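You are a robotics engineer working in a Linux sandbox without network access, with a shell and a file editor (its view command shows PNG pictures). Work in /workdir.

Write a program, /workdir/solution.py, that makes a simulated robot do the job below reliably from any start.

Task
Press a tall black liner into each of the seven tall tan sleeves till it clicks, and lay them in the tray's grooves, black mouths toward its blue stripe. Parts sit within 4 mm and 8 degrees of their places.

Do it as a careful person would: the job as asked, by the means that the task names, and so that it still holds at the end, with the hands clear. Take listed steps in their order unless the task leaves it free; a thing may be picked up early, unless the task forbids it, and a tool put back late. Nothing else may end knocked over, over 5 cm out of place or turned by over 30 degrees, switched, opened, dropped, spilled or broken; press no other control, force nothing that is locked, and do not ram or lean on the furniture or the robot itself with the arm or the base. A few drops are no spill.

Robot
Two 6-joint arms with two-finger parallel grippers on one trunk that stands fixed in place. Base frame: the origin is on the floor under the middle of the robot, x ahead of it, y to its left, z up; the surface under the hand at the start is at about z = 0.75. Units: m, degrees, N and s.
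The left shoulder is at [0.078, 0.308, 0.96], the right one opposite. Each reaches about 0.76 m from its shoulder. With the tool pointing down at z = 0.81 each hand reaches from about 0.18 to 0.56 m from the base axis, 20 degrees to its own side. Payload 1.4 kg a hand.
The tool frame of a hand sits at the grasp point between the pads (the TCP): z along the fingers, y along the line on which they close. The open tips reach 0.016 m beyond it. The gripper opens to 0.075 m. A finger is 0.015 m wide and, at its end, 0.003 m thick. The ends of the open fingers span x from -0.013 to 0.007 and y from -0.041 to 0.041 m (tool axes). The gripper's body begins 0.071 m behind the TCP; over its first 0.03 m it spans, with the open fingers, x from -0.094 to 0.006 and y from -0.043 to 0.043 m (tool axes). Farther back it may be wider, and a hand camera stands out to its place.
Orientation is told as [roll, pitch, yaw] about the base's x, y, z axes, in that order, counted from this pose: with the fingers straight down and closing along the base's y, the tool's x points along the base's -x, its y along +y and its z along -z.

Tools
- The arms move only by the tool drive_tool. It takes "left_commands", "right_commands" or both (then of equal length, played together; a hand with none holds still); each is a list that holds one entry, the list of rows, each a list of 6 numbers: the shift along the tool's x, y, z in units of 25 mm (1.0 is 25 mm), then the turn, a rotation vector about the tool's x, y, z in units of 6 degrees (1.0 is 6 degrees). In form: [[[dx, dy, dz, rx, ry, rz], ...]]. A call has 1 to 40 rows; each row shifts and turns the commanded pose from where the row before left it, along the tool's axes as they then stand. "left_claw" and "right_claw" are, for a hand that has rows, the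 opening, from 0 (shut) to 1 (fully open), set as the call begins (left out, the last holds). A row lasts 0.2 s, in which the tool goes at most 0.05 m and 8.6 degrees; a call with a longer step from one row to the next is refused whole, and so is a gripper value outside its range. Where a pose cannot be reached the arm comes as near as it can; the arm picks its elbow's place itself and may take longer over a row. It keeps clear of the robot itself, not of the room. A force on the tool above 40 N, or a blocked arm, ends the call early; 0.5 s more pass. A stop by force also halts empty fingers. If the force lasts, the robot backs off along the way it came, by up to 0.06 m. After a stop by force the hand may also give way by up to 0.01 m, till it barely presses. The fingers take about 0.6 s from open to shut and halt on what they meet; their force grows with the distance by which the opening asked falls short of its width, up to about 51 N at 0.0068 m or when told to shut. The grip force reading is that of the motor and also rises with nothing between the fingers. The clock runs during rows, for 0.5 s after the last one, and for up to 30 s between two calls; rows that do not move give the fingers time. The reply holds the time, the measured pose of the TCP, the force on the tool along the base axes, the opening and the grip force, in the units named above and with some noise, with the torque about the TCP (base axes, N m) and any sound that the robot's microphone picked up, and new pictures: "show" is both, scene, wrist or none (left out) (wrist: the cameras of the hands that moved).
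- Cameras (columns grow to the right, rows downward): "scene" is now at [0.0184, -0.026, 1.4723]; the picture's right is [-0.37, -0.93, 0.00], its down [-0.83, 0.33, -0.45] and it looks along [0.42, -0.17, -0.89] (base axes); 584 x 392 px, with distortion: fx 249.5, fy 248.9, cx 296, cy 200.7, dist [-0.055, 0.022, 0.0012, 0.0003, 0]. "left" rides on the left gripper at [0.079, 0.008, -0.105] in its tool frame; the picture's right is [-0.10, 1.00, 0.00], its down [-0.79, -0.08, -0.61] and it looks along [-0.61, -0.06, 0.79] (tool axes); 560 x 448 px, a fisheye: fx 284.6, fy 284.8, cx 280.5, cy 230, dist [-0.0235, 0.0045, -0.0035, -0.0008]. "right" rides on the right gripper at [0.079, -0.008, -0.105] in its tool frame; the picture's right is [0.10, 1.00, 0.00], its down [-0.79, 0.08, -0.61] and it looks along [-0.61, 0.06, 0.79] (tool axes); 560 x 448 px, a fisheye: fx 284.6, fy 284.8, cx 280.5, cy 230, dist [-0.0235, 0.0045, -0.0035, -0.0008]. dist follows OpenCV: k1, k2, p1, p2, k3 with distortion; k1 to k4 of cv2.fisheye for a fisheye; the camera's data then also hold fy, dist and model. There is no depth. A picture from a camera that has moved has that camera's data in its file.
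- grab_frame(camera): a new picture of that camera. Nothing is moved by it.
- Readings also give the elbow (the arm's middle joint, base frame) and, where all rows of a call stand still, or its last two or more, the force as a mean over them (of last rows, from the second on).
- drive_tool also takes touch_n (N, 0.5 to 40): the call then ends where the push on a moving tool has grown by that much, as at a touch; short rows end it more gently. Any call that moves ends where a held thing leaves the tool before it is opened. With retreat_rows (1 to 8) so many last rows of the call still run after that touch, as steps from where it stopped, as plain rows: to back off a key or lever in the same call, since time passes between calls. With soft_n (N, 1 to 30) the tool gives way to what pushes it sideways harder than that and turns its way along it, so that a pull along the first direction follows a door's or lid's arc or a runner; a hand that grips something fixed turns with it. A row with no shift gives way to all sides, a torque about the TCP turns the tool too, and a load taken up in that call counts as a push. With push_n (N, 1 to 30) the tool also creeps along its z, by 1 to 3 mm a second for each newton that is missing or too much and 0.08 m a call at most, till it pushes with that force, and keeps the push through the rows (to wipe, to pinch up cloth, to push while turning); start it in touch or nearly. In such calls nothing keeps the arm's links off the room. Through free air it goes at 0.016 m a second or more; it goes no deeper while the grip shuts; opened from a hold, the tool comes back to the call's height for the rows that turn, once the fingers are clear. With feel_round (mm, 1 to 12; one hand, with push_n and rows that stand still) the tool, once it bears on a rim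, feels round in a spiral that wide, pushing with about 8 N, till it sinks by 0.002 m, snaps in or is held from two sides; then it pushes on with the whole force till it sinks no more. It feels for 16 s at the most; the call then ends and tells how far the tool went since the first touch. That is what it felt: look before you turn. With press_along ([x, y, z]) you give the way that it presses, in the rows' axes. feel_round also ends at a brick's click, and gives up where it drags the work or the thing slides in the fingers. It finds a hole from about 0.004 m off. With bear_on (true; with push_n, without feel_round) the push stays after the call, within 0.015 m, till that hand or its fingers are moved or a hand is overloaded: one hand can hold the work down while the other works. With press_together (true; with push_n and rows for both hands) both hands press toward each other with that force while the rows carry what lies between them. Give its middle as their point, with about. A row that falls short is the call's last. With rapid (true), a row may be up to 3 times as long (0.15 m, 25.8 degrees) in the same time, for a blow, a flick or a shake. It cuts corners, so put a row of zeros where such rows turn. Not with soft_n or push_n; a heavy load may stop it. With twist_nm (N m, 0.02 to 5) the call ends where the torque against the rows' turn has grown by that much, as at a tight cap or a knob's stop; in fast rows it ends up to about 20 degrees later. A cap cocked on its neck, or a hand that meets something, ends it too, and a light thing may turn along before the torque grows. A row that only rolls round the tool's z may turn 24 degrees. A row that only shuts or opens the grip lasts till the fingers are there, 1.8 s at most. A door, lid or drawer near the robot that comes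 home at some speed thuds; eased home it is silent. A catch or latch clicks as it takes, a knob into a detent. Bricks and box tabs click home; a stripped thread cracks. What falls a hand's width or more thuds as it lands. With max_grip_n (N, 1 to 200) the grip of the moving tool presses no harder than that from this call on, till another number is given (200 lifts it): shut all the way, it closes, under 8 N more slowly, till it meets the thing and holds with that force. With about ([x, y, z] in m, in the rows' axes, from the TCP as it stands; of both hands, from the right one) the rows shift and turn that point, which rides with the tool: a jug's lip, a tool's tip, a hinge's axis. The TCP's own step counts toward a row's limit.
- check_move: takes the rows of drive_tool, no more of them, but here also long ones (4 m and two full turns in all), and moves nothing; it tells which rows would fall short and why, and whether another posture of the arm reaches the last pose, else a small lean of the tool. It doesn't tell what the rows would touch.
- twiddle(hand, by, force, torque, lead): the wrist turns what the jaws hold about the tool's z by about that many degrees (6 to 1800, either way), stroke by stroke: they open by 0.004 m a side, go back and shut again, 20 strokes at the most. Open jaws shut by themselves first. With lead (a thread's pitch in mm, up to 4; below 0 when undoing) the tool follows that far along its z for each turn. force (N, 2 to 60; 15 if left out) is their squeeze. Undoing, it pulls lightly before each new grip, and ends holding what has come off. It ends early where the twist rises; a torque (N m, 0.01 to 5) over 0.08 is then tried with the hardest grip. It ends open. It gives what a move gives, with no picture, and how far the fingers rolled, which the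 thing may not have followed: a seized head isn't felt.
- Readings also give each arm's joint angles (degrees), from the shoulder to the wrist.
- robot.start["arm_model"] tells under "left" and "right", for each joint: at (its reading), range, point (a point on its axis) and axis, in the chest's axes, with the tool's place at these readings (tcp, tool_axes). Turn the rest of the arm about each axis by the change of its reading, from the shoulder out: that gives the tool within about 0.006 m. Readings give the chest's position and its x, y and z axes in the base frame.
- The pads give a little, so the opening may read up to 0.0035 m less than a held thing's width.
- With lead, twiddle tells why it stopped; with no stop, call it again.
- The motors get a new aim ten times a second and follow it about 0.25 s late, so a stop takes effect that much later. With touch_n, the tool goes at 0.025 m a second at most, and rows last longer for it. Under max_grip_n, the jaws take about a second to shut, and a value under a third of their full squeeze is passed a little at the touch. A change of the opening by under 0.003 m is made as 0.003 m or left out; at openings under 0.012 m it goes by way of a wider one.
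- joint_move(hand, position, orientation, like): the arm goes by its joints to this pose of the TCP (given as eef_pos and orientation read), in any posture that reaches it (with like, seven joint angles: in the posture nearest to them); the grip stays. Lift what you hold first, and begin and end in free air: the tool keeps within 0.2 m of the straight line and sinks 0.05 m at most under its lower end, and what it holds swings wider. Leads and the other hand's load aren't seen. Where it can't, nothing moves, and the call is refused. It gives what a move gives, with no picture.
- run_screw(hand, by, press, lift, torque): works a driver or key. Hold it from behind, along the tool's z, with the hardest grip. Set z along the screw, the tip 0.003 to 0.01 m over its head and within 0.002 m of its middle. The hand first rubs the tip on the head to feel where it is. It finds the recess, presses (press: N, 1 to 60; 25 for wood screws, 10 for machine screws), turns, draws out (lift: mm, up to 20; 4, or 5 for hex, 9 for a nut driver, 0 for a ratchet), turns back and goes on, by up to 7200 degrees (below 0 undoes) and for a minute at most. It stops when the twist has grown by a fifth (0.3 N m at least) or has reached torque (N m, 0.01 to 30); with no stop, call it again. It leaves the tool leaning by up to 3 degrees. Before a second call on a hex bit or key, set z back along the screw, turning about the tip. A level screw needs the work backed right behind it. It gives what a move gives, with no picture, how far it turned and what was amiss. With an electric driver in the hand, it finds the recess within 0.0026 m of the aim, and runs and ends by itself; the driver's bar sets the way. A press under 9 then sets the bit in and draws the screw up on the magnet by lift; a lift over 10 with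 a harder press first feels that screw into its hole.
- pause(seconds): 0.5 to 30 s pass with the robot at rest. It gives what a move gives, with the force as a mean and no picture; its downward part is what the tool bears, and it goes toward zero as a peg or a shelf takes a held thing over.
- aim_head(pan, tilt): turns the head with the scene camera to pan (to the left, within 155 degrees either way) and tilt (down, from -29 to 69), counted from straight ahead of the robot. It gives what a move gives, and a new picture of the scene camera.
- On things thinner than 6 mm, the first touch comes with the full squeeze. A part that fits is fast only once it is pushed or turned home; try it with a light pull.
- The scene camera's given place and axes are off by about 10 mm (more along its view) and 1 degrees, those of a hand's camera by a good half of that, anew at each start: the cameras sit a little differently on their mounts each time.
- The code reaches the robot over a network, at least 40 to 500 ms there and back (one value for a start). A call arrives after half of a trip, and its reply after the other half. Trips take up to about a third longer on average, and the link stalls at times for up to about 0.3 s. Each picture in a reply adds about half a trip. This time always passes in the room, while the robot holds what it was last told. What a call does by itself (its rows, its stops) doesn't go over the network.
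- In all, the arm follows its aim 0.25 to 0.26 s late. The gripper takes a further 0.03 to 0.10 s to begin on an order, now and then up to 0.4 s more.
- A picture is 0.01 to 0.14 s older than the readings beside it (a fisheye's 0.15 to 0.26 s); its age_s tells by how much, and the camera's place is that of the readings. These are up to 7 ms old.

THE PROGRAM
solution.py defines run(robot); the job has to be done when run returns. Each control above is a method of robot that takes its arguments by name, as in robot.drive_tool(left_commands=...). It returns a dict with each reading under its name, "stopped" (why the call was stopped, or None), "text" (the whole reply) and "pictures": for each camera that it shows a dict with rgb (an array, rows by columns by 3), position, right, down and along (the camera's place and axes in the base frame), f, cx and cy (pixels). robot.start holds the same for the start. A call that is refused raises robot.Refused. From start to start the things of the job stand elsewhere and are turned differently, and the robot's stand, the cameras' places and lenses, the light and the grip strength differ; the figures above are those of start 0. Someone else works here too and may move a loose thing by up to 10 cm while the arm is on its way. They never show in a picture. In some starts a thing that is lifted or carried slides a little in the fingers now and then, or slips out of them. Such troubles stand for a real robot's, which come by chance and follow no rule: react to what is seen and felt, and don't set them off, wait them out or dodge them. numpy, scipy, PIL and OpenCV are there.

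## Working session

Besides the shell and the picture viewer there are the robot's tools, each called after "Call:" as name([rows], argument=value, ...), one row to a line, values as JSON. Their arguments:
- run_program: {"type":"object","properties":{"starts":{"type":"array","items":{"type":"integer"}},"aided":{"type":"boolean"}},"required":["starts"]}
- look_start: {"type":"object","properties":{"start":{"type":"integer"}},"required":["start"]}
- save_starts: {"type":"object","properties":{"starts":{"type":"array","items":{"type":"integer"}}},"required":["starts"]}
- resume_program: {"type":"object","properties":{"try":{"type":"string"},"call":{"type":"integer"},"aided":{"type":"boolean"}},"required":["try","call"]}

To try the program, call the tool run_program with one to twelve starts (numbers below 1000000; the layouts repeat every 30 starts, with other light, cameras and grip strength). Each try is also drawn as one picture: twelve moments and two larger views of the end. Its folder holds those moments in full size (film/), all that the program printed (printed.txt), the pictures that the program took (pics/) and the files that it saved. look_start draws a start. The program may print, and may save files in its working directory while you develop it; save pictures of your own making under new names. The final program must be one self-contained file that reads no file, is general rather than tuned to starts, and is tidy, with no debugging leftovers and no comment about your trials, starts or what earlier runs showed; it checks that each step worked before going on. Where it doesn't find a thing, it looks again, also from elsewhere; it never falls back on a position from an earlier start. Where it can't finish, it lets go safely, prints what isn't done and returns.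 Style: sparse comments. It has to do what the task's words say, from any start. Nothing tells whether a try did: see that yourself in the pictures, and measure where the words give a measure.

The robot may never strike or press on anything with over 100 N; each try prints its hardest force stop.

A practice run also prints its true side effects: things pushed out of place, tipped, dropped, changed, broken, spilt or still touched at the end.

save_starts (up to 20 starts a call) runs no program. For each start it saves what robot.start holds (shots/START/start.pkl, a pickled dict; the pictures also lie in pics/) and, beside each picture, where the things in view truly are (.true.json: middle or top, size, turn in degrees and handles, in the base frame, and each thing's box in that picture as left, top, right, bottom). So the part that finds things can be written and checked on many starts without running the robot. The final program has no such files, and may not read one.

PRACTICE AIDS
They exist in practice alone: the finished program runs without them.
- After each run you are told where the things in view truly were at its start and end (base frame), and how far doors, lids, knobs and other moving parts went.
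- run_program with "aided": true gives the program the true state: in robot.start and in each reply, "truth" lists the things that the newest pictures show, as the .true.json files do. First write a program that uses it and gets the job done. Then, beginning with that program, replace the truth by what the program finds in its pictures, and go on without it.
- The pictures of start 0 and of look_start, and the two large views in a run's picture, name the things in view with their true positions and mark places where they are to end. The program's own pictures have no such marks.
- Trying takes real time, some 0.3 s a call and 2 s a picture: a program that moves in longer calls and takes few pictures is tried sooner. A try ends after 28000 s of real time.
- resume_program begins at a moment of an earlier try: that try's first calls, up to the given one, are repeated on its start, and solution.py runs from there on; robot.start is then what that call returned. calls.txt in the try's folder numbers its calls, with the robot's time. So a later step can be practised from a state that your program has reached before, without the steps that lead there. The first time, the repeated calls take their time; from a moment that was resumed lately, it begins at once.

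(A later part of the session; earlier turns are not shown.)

```bash
cd /workdir; cat src/m2_parts.py
```

```text
# ---------------------------------------------------------------- the parts

class Shape:
    """A solid of revolution. Stations are (place along the axis toward the mouth, radius) in mm; a seam is where
    the colour changes. Lying on the table, its middle is at the height bed and its axis rises by rake."""

    def __init__(self, name, closed_end, sides, bulges, mouth, waist, seams=(), bed=11.5, rake=0):
        self.name, self.waist, self.bed, self.rake = name, waist / 1000, bed / 1000, rake
        self.sides, self.rings = np.array(sides) / 1000, np.array([closed_end, mouth, *seams]) / 1000
        self.bulges = np.array([closed_end, *bulges, mouth]) / 1000
        self.half, self.radius = mouth[0] / 1000, 0.0115

    def outline(self, centre, axis, eye):
        """The points of the silhouette and the seams as seen from eye, their tangents and outward directions."""
        ahead = (eye - centre) @ axis
        aside = eye - centre - ahead * axis
        away, toward = norm(aside), unit(aside)
        s, r = np.vstack([self.sides, self.sides, np.repeat(self.rings, 16, 0)]).T
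        grazing = np.arccos(np.minimum(self.sides[:, 1] / away, 1))
        angle = np.r_[-grazing, grazing, np.tile(np.arange(16) + 0.5, len(self.rings)) * np.pi / 8]
        ring = (np.arange(len(s)) - 2 * len(self.sides)) // 16
        radial = np.cos(angle)[:, None] * toward + np.sin(angle)[:, None] * np.cross(axis, toward)
        facing = np.cos(angle) * away - r
        end_on = abs(ahead) > 2 * away + self.half
        shown = np.where(ring >= 0, end_on | (np.sign(s * (ahead - s)) * facing < -0.25 * away), away > 1.5 * r)
        tangents = np.where(ring[:, None] >= 0, np.cross(axis, radial), axis)
        points = centre + s[:, None] * axis + r[:, None] * radial
        rays = unit(eye - points)
        normal = unit(np.cross(rays, tangents))
        leaving = (ring < 2)[:, None] * radial + ((ring >= 0) * np.sign(s))[:, None] * axis
        outward = normal * np.sign(dot(normal, leaving))[:, None]
        for along, size in self.bulges if abs(ahead) > self.half else ():
            through = points + rays * ((along - s) / (rays @ axis))[:, None] + 0.0003 * outward
            shown &= (np.abs(s - along) < 0.0035) | (norm(through - centre - along * axis) > size + 0.0001)
        shown = np.where(ring == 2, facing > 0.3 * away + 0.012, shown)
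        return points[shown], tangents[shown], outward[shown]

    def likeness(self, view):
        return view.black if self is LINER else view.tan if self is SLEEVE else view.either

    def resting(self, place, axis, floor):
        """A part that stands or lies at this place."""
        if abs(axis[2]) > 0.7:
            return Part(self, np.r_[place[:2], floor + self.half], UP * np.sign(axis[2]))
        return Part(self, np.r_[place[:2], floor + self.bed], unit(axis * [1, 1, 0]) + self.rake * UP)


BAMBOO = np.array([(-25, 11.5), (-19, 11.1), (-13, 10.9), (-7, 10.85), (-1, 11.1), (12, 11.25), (17, 11), (23, 11.5)])
SLEEVE = Shape('sleeve', (-28.8, 11.2), BAMBOO, [(5.5, 11.8)], (29, 11.9), 11.2)
LINER = Shape('liner', (-27.3, 8.6), [(s, 9.5) for s in range(-23, 20, 6)], [], (27.3, 11.3), 9.5, bed=10.5, rake=0.036)
CASE = Shape('case', (-30.3, 11.2), BAMBOO - [1.5, 0], [(4, 11.8), (27.5, 11.9)], (30.3, 11.3), 11.2, [(27.5, 11.6)])
COLLAR, ENDS = 0.003, np.array([-0.028, 0.028])

FREE = np.array([0.02, 0.02, 0.004, 0.15, 0.15, 0.5])
RESTING = np.array([0.02, 0.02, 0.0004, 0.02, 0.02, 0.5])


class Part:
    """axis points to the mouth; sureness tells how plainly the pictures have shown which end that is."""

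    def __init__(self, shape, centre, axis, in_hand=False, sureness=0.0):
        self.shape, self.centre, self.axis = shape, np.array(centre, float), unit(axis)
        self.in_hand, self.sureness, self.failures = in_hand, sureness, 0

    def moved(self, T=np.eye(4)):
        return Part(self.shape, turned(T, self.centre) + T[:3, 3], turned(T, self.axis), self.in_hand, self.sureness)

    def take_pose(self, other):
        self.centre, self.axis = other.centre, other.axis

    def at(self, along):
        return self.centre + np.multiply.outer(along, self.axis)

    def stands(self):
        return abs(self.axis[2]) > 0.7

    def hull(self, margin=0, radius=None):
        ring = carried(frame_of(self.axis), ((radius or self.shape.radius) + margin) * heading(np.arange(12) * np.pi / 6))
        return np.vstack([self.at(s * (self.shape.half + margin)) + ring for s in (-1, 1)])

    def distance(self, points):
        d = points - self.centre
        along = d @ self.axis
        return outside(np.abs(along) - self.shape.half, np.sqrt(np.abs(dot(d, d) - along ** 2)) - self.shape.radius)

    def marks(self, view, reach, hidden):
        """The outline's points, which are in view, which have an edge near, its pixel, and the normals."""
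        points, tangents, outward = self.shape.outline(self.centre, self.axis, view.T[:3, 3])
        at, normal = view.across(points, tangents, outward)
        mask = view.unmasked if self.in_hand else view.free
        image, likeness = (view.dark, view.black) if self.shape is LINER else (view.warmth, view.tan)
        seen, found, pixel = view.edges(image, at, normal, reach, 1.5, mask, likeness)
        along = (points - self.centre) @ self.axis
        collar = (self.shape is CASE) & (along > CASE.half - 0.001)
        pale = (self.shape is SLEEVE and self.axis[2] < -0.7) & (along < -0.028) & ~found
        for some, image, least, likeness in ((collar, view.dark, 1.5, view.either), (pale, view.red, 10, None)):
            if some.any():
                _, found[some], pixel[some] = view.edges(image, at[some], normal[some], reach, least, mask, likeness)
        seen &= ~hidden(view, points)
        return points, seen, found & seen, pixel, normal

    def coverage(self, view):
        """By how many pixels its own colour outweighs others within the silhouette, and the silhouette's size."""
        mask = np.zeros(view.red.shape, np.uint8)
        view.fill(mask, self.hull(radius=self.shape.waist))
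        if self.shape is not LINER and (view.T[:3, 3] - self.centre) @ self.axis < -self.shape.half:
            view.fill(mask, self.hull()[:12], 0)
        mask = mask * (view.unmasked if self.in_hand else view.free)
        return np.sum(mask * (2 * self.shape.likeness(view) - 1)), mask.sum() + 1

    def fit(self, views, hidden, doubt=FREE, axes=np.eye(3), reaches=(0.005, 0.003, 0.0015)):
        """Fits the silhouettes. doubt tells how far it may shift along and turn about the given axes.
        Gives the share of the outline that is in view and the share of that which lies on edges."""
        before, x = self.moved(), np.zeros(6)

        def motion(x):
            R = rot(x[..., 3:] @ axes.T)
            return pose(R, before.centre + x[..., :3] @ axes.T - turned(R, before.centre))

        scales = [v.focal[0] / norm(v.T[:3, 3] - self.centre) for v in views]
        for reach in reaches:
            marks = [self.marks(v, max(2, round(reach * s)), hidden) for v, s in zip(views, scales)]
            undo = inverse(motion(x))

            def misfit(x):
                return np.hstack([dot(v.pixels(carried(motion(x) @ undo, points[found])) - pixel[found], normal[found])
                                  / max(1, reach * s / 2)
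                                  for v, s, (points, _, found, pixel, normal) in zip(views, scales, marks)])
            for _ in range(2):
                H, g = linearised(misfit, x, 0.7)
                x = x - np.linalg.solve(H + np.diag(doubt ** -2), g + x / doubt ** 2)
            self.take_pose(before.moved(motion(x)))
        return self.agreement(views, hidden)

    def agreement(self, views, hidden):
        in_view, seen, good = 0, np.zeros(2), np.zeros(2)
        for view in views:
            points, visible, found, pixel, _ = self.marks(view, 3, hidden)
            tolerance = 0.7 + 0.0004 * view.focal[0] / norm(view.T[:3, 3] - self.centre)
            on_end = (np.abs((points - self.centre) @ self.axis) > 0.027).astype(int)
            in_view = max(in_view, visible.mean())
            np.add.at(seen, on_end, visible)
            np.add.at(good, on_end, found & (norm(pixel - view.pixels(points)) < tolerance))
        return in_view, min(good.sum() / max(seen.sum(), 1), (good[1] + 1) / (seen[1] + 1) + 0.25)

    def refit(self, view, hidden, doubt, nudges=(), axes=np.eye(3), least=0.6):
        """Like fit, but where that fails it begins anew from each nudge. Leaves the part alone if none helps."""
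        results, (covered, size) = [], self.coverage(view)
        for x in np.vstack([np.zeros(6), *nudges]):
            trial = Part(self.shape, self.centre + axes @ x[:3], rot(axes @ x[3:]) @ self.axis, self.in_hand)
            in_view, share = trial.fit([view], hidden, doubt, axes, (0.004, 0.0025, 0.0012))
            share -= 4 * max(0, (covered - trial.coverage(view)[0]) / size - 0.04)
            results.append((share * min(1, in_view / 0.35) - 0.05 * x.any(), in_view, share, trial))
            if results[-1][0] > 0.87:
                break
        _, in_view, share, best = max(results, key=lambda result: result[0])
        if in_view > 0.25 and share > least:
            self.take_pose(best)
            return True
        return False

    def end_votes(self, view, hidden, end):
        """Numbers above 0 where this end looks like the mouth, below 0 where it doesn't."""
        shape, face = self.shape, self.at(end * self.shape.half)
        to_eye = unit(view.T[:3, 3] - face)
        sideways, facing = unit(np.cross(self.axis, to_eye)), end * self.axis @ to_eye
        back = np.cross(sideways, self.axis)
        mask = view.unmasked if self.in_hand else view.free

        def shown(image, points):
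            lifted = points + 0.002 * to_eye
            clear = (view.values(mask, points) > 0.99).all() and not hidden(view, lifted).any()
            return view.values(image, points) if clear else np.full(len(points), np.nan)

        if shape is LINER:
            for side in (-1, 1):
                ear = self.at(end * 0.0264) + np.outer([0.007, 0.0105, 0.015], side * sideways)
                inner, middle, outer = shown(view.light, ear)
                if outer > inner + 15:
                    yield (0.45 - np.clip((middle - inner) / (outer - inner), 0, 1)) * 3
        elif shape is CASE and facing > -0.3:
            half_ring = heading(np.arange(-2, 3) * np.pi / 5) @ np.array([back, sideways, UP])
            if facing < 0.3:
                vote = np.minimum(4 * shown(view.black, self.at(end * 0.0288) + 0.011 * half_ring[1:4]).mean() - 1, 1)
            else:
                vote = 1 - 2 * shown(view.tan, np.vstack([self.at(end * s) - 0.0102 * half_ring for s in (0.0273, 0.0303)])).max()
            if np.isfinite(vote):
                yield vote
        elif shape is SLEEVE and facing > 0.2:
            spots = face + np.array([0 * back, 0.005 * sideways, -0.005 * sideways, 0.004 * back, -0.004 * back])
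            brown = np.median(shown(view.warmth, spots) / (shown(view.red, spots) + 8))
            if np.isfinite(brown):
                yield np.clip((brown - 0.36) / 0.15, -1, 1)

    def orient(self, views, hidden):
        """Weighs anew which end is the mouth, and tells whether that has turned the part round."""
        votes = [end * vote for view in views for end in (-1, 1) for vote in self.end_votes(view, hidden, end)]
        sureness = self.sureness + np.sum(votes) / (len(votes) + 0.5)
        self.axis, self.sureness = -self.axis if sureness < 0 else self.axis, abs(sureness)
        return sureness < 0


def outside(*gaps):
    """Signed distance from a box or a cylinder, given the distances beyond its faces."""
    return np.sqrt(sum(np.maximum(g, 0) ** 2 for g in gaps)) + np.minimum(np.maximum.reduce(gaps), 0)
```

```bash
cd /workdir; cat src/m0_geom.py src/m4_arm.py src/m5_look.py
```

```text
"""Presses a liner into each of seven sleeves and lays the cases in the grooved tray.

The arms' readings are off by degrees, so both arms are first calibrated with their hand cameras
against the tray, the rack and the nest. Poses are 4x4 matrices in a frame whose table top is at TABLE.
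"""
import cv2
import numpy as np
from scipy.spatial.transform import Rotation

WANTED = 7
TABLE = 0.75
EX, EY, UP = np.eye(3)
DEG = np.pi / 180


class Trouble(Exception):
    """A step did not work, so the bench has to be looked over again."""


class Stopped(Trouble):
    """The robot has cut a move short."""


class Slid(Trouble):
    """The held part has shifted in the fingers, so its way has to be planned again."""


# ---------------------------------------------------------------- geometry

def unit(v):
    v = np.asarray(v, float)
    return v / (np.linalg.norm(v, axis=-1, keepdims=True) + 1e-12)


def norm(v):
    return np.linalg.norm(v, axis=-1)


def dot(a, b):
    return np.sum(np.multiply(a, b), axis=-1)


def rot(v):
    v = np.asarray(v, float)
    return Rotation.from_rotvec(v.reshape(-1, 3)).as_matrix().reshape(v.shape[:-1] + (3, 3))


def rotvec(R):
    return Rotation.from_matrix(R.reshape(-1, 3, 3)).as_rotvec().reshape(R.shape[:-2] + (3,))


def about(axis, angle):
    return rot(np.asarray(angle, float)[..., None] * axis)


def pose(R=np.eye(3), p=np.zeros(3)):
    R, p = np.asarray(R, float), np.asarray(p, float)
    T = np.zeros(np.broadcast_shapes(R.shape[:-2], p.shape[:-1]) + (4, 4))
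    T[..., :3, :3], T[..., :3, 3], T[..., 3, 3] = R, p, 1
    return T


def inverse(T):
    R = np.swapaxes(T[..., :3, :3], -1, -2)
    return pose(R, -turned(R, T[..., :3, 3]))


def turned(R, v):
    return np.einsum('...ij,...j->...i', R[..., :3, :3], v)


def carried(T, points):
    return points @ np.swapaxes(T[..., :3, :3], -1, -2) + T[..., None, :3, 3]


def shifted(T, d):
    return pose(T[..., :3, :3], T[..., :3, 3] + d)


def twist(x):
    return pose(rot(x[..., 3:6]), x[..., :3])


def between(A, B, t):
    t = np.asarray(t, float)[..., None]
    return pose(A[:3, :3] @ rot(t * rotvec(A[:3, :3].T @ B[:3, :3])), A[:3, 3] + t * (B[:3, 3] - A[:3, 3]))


def heading(yaw):
    return np.stack([np.cos(yaw), np.sin(yaw), np.zeros_like(yaw)], -1)


def frame_of(axis, centre=np.zeros(3)):
    """A pose with z along the axis; unless that is steep, y is level and x points up."""
    y = unit(np.cross(axis, UP if abs(axis[2]) < 0.9 else EX))
    return pose(np.stack([np.cross(y, axis), y, axis], 1), centre)


def grid(*axes):
    return np.stack(np.meshgrid(*axes, indexing='ij'), -1).reshape(-1, len(axes))


# ---------------------------------------------------------------- arm kinematics

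DOWNWARD = np.diag([-1.0, 1.0, -1.0])
FLANGE = np.array([[0.0, 0, 1], [0, 1, 0], [-1, 0, 0]])
HIP, UPPER_ARM, FOREARM, WRIST = 0.02, 0.264, np.array([0.245, 0, 0.06]), 0.0741
WRIST_TO_TCP = np.array([0.044, 0, 0.1663])
LOWEST = np.array([-145, -88, -88, -88, -88, -118]) * DEG
HIGHEST = np.array([145, 118, 85, 88, 88, 118]) * DEG


def chain(q):
    """Elbow, wrist pitch joint, wrist frame and tool pose in the shoulder's frame."""
    swing = about(UP, q[..., 0])
    R1, R2, R3 = (swing @ about(EY, np.sum(q[..., 1:k], -1)) for k in (2, 3, 4))
    elbow = HIP * swing[..., 0] + UPPER_ARM * R1[..., 2]
    pitch = elbow + R2 @ FOREARM
    wrist = pose(R3, pitch + WRIST * R3[..., 0])
    R = R3 @ about(UP, q[..., 4]) @ about(EX, q[..., 5]) @ FLANGE
    return elbow, pitch, wrist, pose(R, wrist[..., :3, 3] + R @ WRIST_TO_TCP)


def forward(q):
    return chain(q)[3]


def backward(T):
    """Joint angles with the elbow up, and the reach that is left over."""
    w = T[..., :3, 3] - T[..., :3, :3] @ WRIST_TO_TCP
    swing = np.arctan2(w[..., 1], w[..., 0])
    M = about(UP, -swing) @ T[..., :3, :3] @ FLANGE.T
    pitch = np.arctan2(-M[..., 2, 0], M[..., 0, 0])
    pitch = np.where(pitch < -np.pi / 2, pitch + 2 * np.pi, pitch)
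    r = np.hypot(w[..., 0], w[..., 1]) - HIP - WRIST * np.cos(pitch)
    z = w[..., 2] + WRIST * np.sin(pitch)
    span, fore = np.hypot(r, z), norm(FOREARM)
    bend = np.arccos(np.clip((span ** 2 - UPPER_ARM ** 2 - fore ** 2) / (2 * UPPER_ARM * fore), -1, 1))
    shoulder = np.arctan2(r, z) - np.arctan2(fore * np.sin(bend), UPPER_ARM + fore * np.cos(bend))
    elbow = bend - np.arctan2(FOREARM[0], FOREARM[2])
    q = [swing, shoulder, elbow, pitch - shoulder - elbow,
         np.arcsin(np.clip(M[..., 1, 0], -1, 1)), np.arctan2(-M[..., 1, 2], M[..., 1, 1])]
    return np.stack(q, -1), UPPER_ARM + fore - span


def read_joints(reply, side):
    q = (np.delete(reply[side + '_joint angles'], 2) - np.array([0, 0, 90, 0, 90, 0])) * DEG
    return q * ([1, 1, 1, 1, -1, 1] if side == 'right' else [-1, 1, 1, 1, 1, -1])


def read_pose(reply, side):
    R = Rotation.from_euler('xyz', reply[side + '_orientation'], degrees=True).as_matrix()
    return pose(R @ DOWNWARD, reply[side + '_eef_pos'])


# ---------------------------------------------------------------- moving an arm

JAW = 0.075
HOVER = 0.045
BACKLASH = np.array([0.17, 0.32, 0.17, 0.17, 0.35, 0.1]) * DEG


def finger_points():
    """Points on one finger's surface, y counted from its inner face."""
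    rows = []
    for z in (16, 12, 8, 4, 0, -5, -10, -17, -24, -31, -40, -50, -62):
        back = np.interp(-z, [-16, 0, 30, 38, 45, 50], [-4, -19, -46, -62, -80, -96])
        thick = np.interp(-z, [-16, 0, 10, 20, 30, 55], [3, 5.7, 7.5, 11, 16, 25])
        rows += [(x, thick, z) for x in np.linspace(back, 7, int(np.ceil((7 - back) / 13)) + 1)] + [(back, 0, z), (7, 0, z)]
    return np.array(rows) / 1000


FINGER = finger_points()
HOUSING = np.vstack([np.c_[grid([-88, -58, -28, 2], [-37, -12, 12, 37], [-72, -84]), np.full(32, 9)],
                     [[-83, y, -97, 15] for y in (-15, 15)], [[-44, 0, z, 34] for z in (-110, -138, -166)],
                     [[x, 0, -115, 12] for x in (5, 25, 45, 65)]]) / 1000


def rest_rows(count):
    return [[0.0] * 6] * count


class Arm(ArmModel):
    """held is the part between the fingers, in the tool's frame, and width the opening with which it was taken."""

    def __init__(self, robot, side, room, sounds):
        super().__init__(robot.start, side)
        self.robot, self.room, self.sounds, self.reply = robot, room, sounds, robot.start
        self.other, self.held, self.width = None, None, 0
        self.slack, self.lag = np.zeros((2, 6))
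        self.shunned = []

    def joints(self):
        q, rest = self.readings(self.reply)
        return backward(forward(q) @ rest)[0]

    def opening(self):
        return self.reply[self.side + '_opening']

    def tool(self):
        q, rest = self.readings(self.reply)
        return self.true_pose(q + self.slack) @ rest

    def links(self, q):
        """Spheres round the arm above the hand."""
        elbow, pitch, wrist, _ = chain(q + self.bent(q, self.errors))
        ends = np.stack([0 * elbow, elbow, pitch, wrist[..., :3, 3]], -2)
        centres = np.array([np.interp(np.r_[0.4:2:0.17, 2, 2.5], range(4), w) for w in np.eye(4)]).T @ ends
        return carried(self.shoulder @ twist(self.errors[:6]), centres), np.full(centres.shape[-2], 0.045)

    def hand(self, opening):
        """Spheres round the hand, in the tool's frame; the fingertips get the least margin."""
        fingers = np.vstack([on_finger(FINGER, opening, side) for side in (-1, 1)])
        lens = self.mount()[:3, 3] - 0.004 * self.mount()[:3, 2]
        return np.vstack([fingers, HOUSING[:, :3], lens]), np.r_[0.0016 - 0.04 * fingers[:, 2], HOUSING[:, 3], 0.021]

    def bulk(self):
        """A few large spheres round the whole arm as it stands."""
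        centres, radii = self.links(self.joints())
        hand = np.array([[0, 0, -5, 45], [-15, 0, -55, 62], [-65, 0, -70, 60], [-44, 0, -125, 42], [-44, 0, -170, 42],
                         [30, 0, -115, 22], [60, 0, -115, 22], [86, 0, -114, 26]]) / 1000
        return np.vstack([centres, carried(self.tool(), hand[:, :3])]), np.r_[radii, hand[:, 3]]

    def pieces(self):
        """Convex sets of points that cover the arm as it stands."""
        ball = unit(grid(*[[-1, 0.01, 1]] * 3))
        housing = grid([-0.097, 0.011], [-0.046, 0.046], [-0.063, -0.095])
        centres, radii = self.bulk()
        far = norm(centres - self.tool()[:3, 3]) > 0.11
        return ([carried(self.tool(), piece) for piece in [*finger_pieces(self.opening()), housing]]
                + [centre + radius * ball for centre, radius in zip(centres[far], radii[far])])

    def gaps(self, q, opening, skip=(), load=None, other=True):
        """For each posture, how far each sphere of the arm is from touching something."""
        points, radii = self.hand(opening)
        if load:
            points = np.vstack([points, load.at(np.linspace(-1, 1, 5) * (load.shape.half - 0.008))])
            radii = np.r_[radii, np.full(5, 0.012)]
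        hand, (links, thick) = carried(self.true_pose(q), points), self.links(q)
        spheres = np.concatenate([hand, links], -2)
        gaps = self.room.distance(spheres, skip)
        as_read = carried(self.shoulder @ forward(q), points)
        pedestal = outside(np.hypot(hand[..., 0] - 0.06, np.abs(hand[..., 1]) - 0.3) - 0.06, hand[..., 2] - 1.01)
        stand = outside(as_read[..., 0] - STAND_FRONT, as_read[..., 2] - STAND_TOP)
        gaps[..., :len(points)] = np.minimum(gaps[..., :len(points)], np.minimum(stand - 0.002 - 0.35 * radii, pedestal))
        if other:
            centres, sizes = self.other.bulk()
            coarse = spheres[..., ::3, :]
            gaps[..., ::3] = np.minimum(gaps[..., ::3], np.min(norm(coarse[..., None, :] - centres) - sizes, -1) - 0.01)
        return gaps - np.r_[radii, thick]

    def strain(self, T):
        """Joint angles for tool poses, and a cost that grows toward the limits of the arm."""
        q, spare = self.joints_for(T)
        room = np.minimum(q - LOWEST, HIGHEST - q) - np.array([2, 2, 2, 2.5, 8, 3]) * DEG
        cost = 0.5 * np.exp(-np.maximum(room, 0) / (6 * DEG)).sum(-1) + np.exp(-np.maximum(spare, 0) / 0.012)
        cost += sum(5 * np.exp(-(norm(q - bad) / 0.25) ** 2) for bad in self.shunned)
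        return q, np.where((room.min(-1) > 0) & (spare > 0.005), cost, np.inf)

    def appraise(self, T, opening, skip=(), rise=HOVER):
        """What it costs to take up these tool poses from above; infinite where that can't be done."""
        q, cost = self.strain(T)
        cost = (cost + self.strain(shifted(T, rise * UP))[1]) / 2
        corners = carried(T, np.array([[-0.096, 0, -0.05], [0.086, 0, -0.114], [-0.044, 0, -0.166]]))
        ok = np.isfinite(cost) & (corners[..., 2].min(-1) > TABLE + 0.005)
        gaps = self.gaps(q[ok], opening, skip, other=False)
        crowding = np.exp(-np.maximum(gaps, 0) / 0.003).sum(-1)
        cost[ok] += np.where(gaps.min(-1, initial=1) > 0, 0.3 * np.log1p(crowding) + 0.3 * crowding.clip(0, 50) ** 0.5, np.inf)
        return np.where(ok, cost, np.inf)

    def call(self, rows, claw=None, **options):
        if claw is not None:
            options[self.side + '_claw'] = float(np.clip(claw / JAW, 0, 1))
        self.reply = self.other.reply = self.robot.drive_tool(**{self.side + '_commands': [rows]}, **options)
        self.sounds.update(str(self.reply.get('heard', '')).replace(',', ' ').split())
        for arm in (self, self.other):
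            if arm.held and arm.opening() < arm.width - 0.006:
                name, arm.held = arm.held.shape.name, None
                raise Trouble(f'the {name} slipped out of the {arm.side} hand')
        if self.reply['stopped']:
            raise Stopped(f'the {self.side} arm was stopped: {self.reply["stopped"]}')

    def run(self, poses, rest=0, show='none', **options):
        """Moves the commanded pose by the steps between these poses."""
        steps = inverse(poses[:-1]) @ poses[1:]
        rows = np.c_[steps[:, :3, 3] / 0.025, rotvec(steps[:, :3, :3]) / (6 * DEG)].tolist() + rest_rows(rest)
        for k in range(0, len(rows), 40):
            self.call(rows[k:k + 40], show=show if k + 40 >= len(rows) else 'none', **options)

    def follow(self, way, pace=1.0, **options):
        """Runs through joint angles, easing in and out and making up for the joints' play."""
        way = np.vstack([self.joints(), way])
        fine = np.linspace(0, len(way) - 1, 16 * len(way))
        dense = np.stack([np.interp(fine, range(len(way)), w) for w in way.T], 1)
        steps = inverse(forward(dense[:-1])) @ forward(dense[1:])
        effort = np.r_[0, np.cumsum(np.maximum(norm(steps[:, :3, 3]) / 0.04, norm(rotvec(steps[:, :3, :3])) / (7.5 * DEG)))]
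        count = int(np.ceil(1.6 * effort[-1] / pace + 1e-6))
        marks = effort[-1] * (1 - np.cos(np.pi * np.arange(1, count + 1) / count)) / 2
        aims = np.stack([np.interp(np.r_[0, marks], effort, d) for d in dense.T], 1)
        lags = [self.lag]
        for step in np.diff(aims, axis=0):
            lags.append(np.clip(lags[-1] + step, -BACKLASH, BACKLASH))
        self.lag = lags[-1]
        self.run(forward(aims + lags), **options)

    def line(self, T, pace=0.5, **options):
        poses = between(self.tool(), T, np.linspace(0, 1, 6)[1:])
        self.follow(self.joints_for(poses)[0] - self.slack, pace, **options)

    def off(self, T):
        return T[:3, 3] - self.tool()[:3, 3]

    def expect(self, T, tolerance):
        """Objects if the tool hasn't got to this pose, and shuns the posture from then on."""
        if norm(self.off(T)) > tolerance:
            self.shunned.append(self.joints_for(T)[0])
            raise Stopped(f'the {self.side} hand did not get where it was sent')

    def route(self, goal, opening, rng):
        """Joint angles that lead to the goal clear of everything."""
        start = self.joints()

        def raised(q, rise):
            return np.clip(self.joints_for(shifted(self.true_pose(q), rise * UP))[0], LOWEST + 0.02, HIGHEST - 0.02)

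        def judge(way):
            way = np.array([start, *way, goal])
            length = norm(np.diff(way, axis=0) * [0.45, 0.4, 0.3, 0.2, 0.15, 0.08])
            marks, covered = np.linspace(0, length.sum(), int(length.sum() / 0.012) + 3), np.r_[0, np.cumsum(length)]
            gap = self.gaps(np.stack([np.interp(marks, covered, w) for w in way.T], 1), opening, load=self.held).min(-1)
            wanted = np.minimum(0.02, np.minimum(gap[0] + 0.25 * marks, gap[-1] + 0.25 * marks[::-1]))
            if gap.min() < min(0.002, gap[0] - 0.001, gap[-1] - 0.001):
                return np.inf, 1
            lack = np.maximum(wanted - gap - 0.002, 0).max()
            return length.sum() + 60 * lack, lack

        ways = [[]] + [[raised(start, a), raised(goal, b)] for a, b in ((0.03, 0.03), (0.06, 0.06), (0.11, 0.11))]
        best = np.inf, None
        for k in range(60):
            if k < len(ways):
                way = ways[k]
            else:
                middle = (start + goal) / 2 + rng.normal([0, -0.3, 0, 0, 0, 0], 0.25)
                way = [raised(start, rng.uniform(0.01, 0.1)), np.clip(middle, LOWEST + 0.1, HIGHEST - 0.1),
                       raised(goal, rng.uniform(0.01, 0.1))]
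            cost, lack = judge(way)
            if cost < best[0]:
                best = cost, way
            if lack < 0.001 or (k > 15 and best[1] is not None):
                break
        if best[1] is None:
            raise Trouble(f'no clear way for the {self.side} arm')
        return [*best[1], goal]


# ---------------------------------------------------------------- looking around

BENCH = grid(np.arange(0.15, 0.72, 0.06), np.arange(-0.54, 0.37, 0.06), [TABLE])


class Team:
    """Both arms, the room and the ways to keep the picture of it true."""

    def __init__(self, robot):
        self.rng, self.refused = np.random.default_rng(0), robot.Refused
        self.room, self.sounds = Room(), set()
        self.right, self.left = self.arms = [Arm(robot, side, self.room, self.sounds) for side in ('right', 'left')]
        self.right.other, self.left.other = self.left, self.right
        self.calibration = Calibration(self.arms, self.room)

    def move(self, arm, q, claw=None, pace=1.0, look=False):
        arm.slack = np.zeros(6)
        way = arm.route(q, max(arm.opening(), claw or 0), self.rng)
        arm.follow(way, pace, claw=claw, **({'rest': 2, 'show': 'wrist'} if look else {}))
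        if norm(arm.off(arm.true_pose(q))) > 0.01: note('arrived', arm.off(arm.true_pose(q)) * 1e3)
        arm.expect(arm.true_pose(q), 0.015)

    def park(self, arm):
        q = np.array([25 * arm.sign, -12, 8, 78, 0, 0]) * DEG
        if norm(arm.joints() - q) > 0.15:
            self.move(arm, q)

    def travel(self, arm, q, **options):
        self.park(arm.other)
        self.move(arm, q, **options)

    def picture(self, arm):
        if arm.side not in arm.reply['pictures']:
            arm.call(rest_rows(2), show='wrist')
        loads = [a.held.moved(a.tool()).hull(0.0015) for a in self.arms if a.held]
        view = View(arm, arm.reply, arm.other.pieces(), loads)
        arm.reply = dict(arm.reply, pictures={})
        return view

    def look(self, arm):
        """Takes a picture and corrects the arm's and the fixtures' places by it."""
        view, calibration = self.picture(arm), self.calibration
        for fixture in calibration.known():
            slots = calibration.slots(fixture)
            calibration.covariance[slots, slots] += fixture.loose * np.array([0.0003, 0.0003, 0.001]) ** 2
        frames = {f: f.frame() for f in calibration.known()}
        riders = [part for part in self.room.parts if self.room.within(self.room.tray, part.centre)]
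        lost = [f for f in calibration.locate(view) if not calibration.find(f, view)]
        calibration.solve([view], keep=True)
        arm.slack = view.slack
        view.changed = lost + [f for f, T in frames.items() if np.abs((f.frame() - T)[:3] * [0.1, 0.1, 0, 1]).max() > 0.004]
        for part in riders:
            part.take_pose(part.moved(self.room.tray.frame() @ inverse(frames[self.room.tray])))
        note('look', arm.side, {self.room.fixtures.index(f): int(m[0].sum()) for f, m in view.marks.items()}, view.slack / DEG, 'lost' * len(lost))
        return view

    def in_sight(self, arm, q, points):
        """How well the camera shows each point from each posture, from 0 to 1."""
        tool = arm.true_pose(q)
        eye = carried(tool, arm.mount()[None, :3, 3])
        x, y, z = np.moveaxis(carried(inverse(tool), points) - arm.mount()[:3, 3], -1, 0)
        far = norm(points - eye)
        rays = eye - points
        inside = (x < 0.1 * z) & (x > -0.55 * z) & (np.abs(y) < 0.68 * far)
        for z in (STAND_BOTTOM, STAND_TOP):
            inside &= points[:, 0] + rays[..., 0] / rays[..., 2] * (z - TABLE) > STAND_FRONT
        return inside * np.clip((rays[..., 2] / far - 0.45) * 4, 0, 1) * np.minimum(0.3 / far, 1)

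    def vantage(self, arm, points, weights, curiosity=0):
        """A posture, clear of everything, from which the camera shows the weighted points."""
        low, high = np.array([[-70, -25, -55, -10, -50, -105], [35, 65, 45, 83, 50, 105]]) * DEG
        q = self.rng.uniform(low, high, (12000, 6)) * [arm.sign, 1, 1, 1, 1, 1]
        tool = arm.true_pose(q)
        q = q[(tool[:, 2, 2] < -0.55) & (tool[:, 2, 3] > TABLE + 0.11) & (tool[:, 2, 3] < TABLE + 0.33)]
        gain = self.in_sight(arm, q, points) @ weights / np.sum(weights)
        gain -= 0.03 * norm((q - arm.joints()) * [1.5, 1, 1, 0.7, 0.7, 0.5])
        if curiosity:
            corners = [carried(f.frame(), grid(*np.outer(f.half, [-1, 1]), [0])) for f in self.calibration.known()]
            held = self.in_sight(arm, q, np.vstack(corners)).clip(0, 0.5).mean(-1) * 2
            q, gain = q[held > 0.5], (gain + 0.3 * held)[held > 0.5]
            doubt = self.calibration.doubt(arm, q)
            gain += curiosity * (np.log(doubt) - 2 * np.log(np.maximum(doubt, 0.012)))
        for some in np.array_split(q[np.argsort(-gain)][:600], 12):
            clear = arm.gaps(some, JAW, load=arm.held, other=False).min(-1, initial=1) > 0.035
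            if clear.any():
                return some[clear][0]
        raise Trouble(f'no place for the {arm.side} arm to look from')

    def calibrate(self):
        """Learns the arms' errors from a round of pictures, and gives these."""
        for fixture in self.room.fixtures:
            fixture.where = None
        self.calibration = calibration = Calibration(self.arms, self.room)
        views, seen = [], np.zeros(len(BENCH))
        for arm in self.arms:
            arm.errors = np.zeros(len(ARM_DOUBT))
            error = inverse(arm.nominal_mount) @ calibration.find_fingers(View(arm, arm.robot.start))
            arm.errors[12:18] = np.r_[error[:3, 3], rotvec(error[:3, :3])]
        for arm in self.arms:
            count = 0
            for _ in range(20):
                lacking = [f for f in self.room.fixtures if f.where is None]
                if count >= 8 and not lacking:
                    break
                weights = 0.35 ** seen
                if lacking:
                    weights = (weights + 0.08) * (np.abs(BENCH[:, 1] + 0.08) < 0.3) * (BENCH[:, 0] < 0.57)
                q = self.vantage(arm, BENCH, weights, 0 if lacking else 0.25)
                self.travel(arm, q, claw=JAW if count < 2 else 0.055, look=True)
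                view = self.picture(arm)
                seen += self.in_sight(arm, q, BENCH)
                if count < 3:
                    calibration.find_fingers(view)
                for fixture in calibration.locate(view, views):
                    calibration.find(fixture, view, views)
                for fixture in lacking:
                    if view.marks or not calibration.known() and fixture.loose:
                        calibration.find(fixture, view, views, (1,) if view.marks else (0.88, 1, 1.12))
                if view.marks:
                    views.append(view)
                    count += 1
            else:
                raise Trouble('the tray, the rack and the nest could not be made out')
        for view in views:
            result = calibration.mark(view, 2, calibration.known())
            calibration.mark(view, 3, [f for f, (_, share) in result.items() if share > 0.7])
        calibration.solve(views, keep=True)
        calibration.pin()
        return views
```

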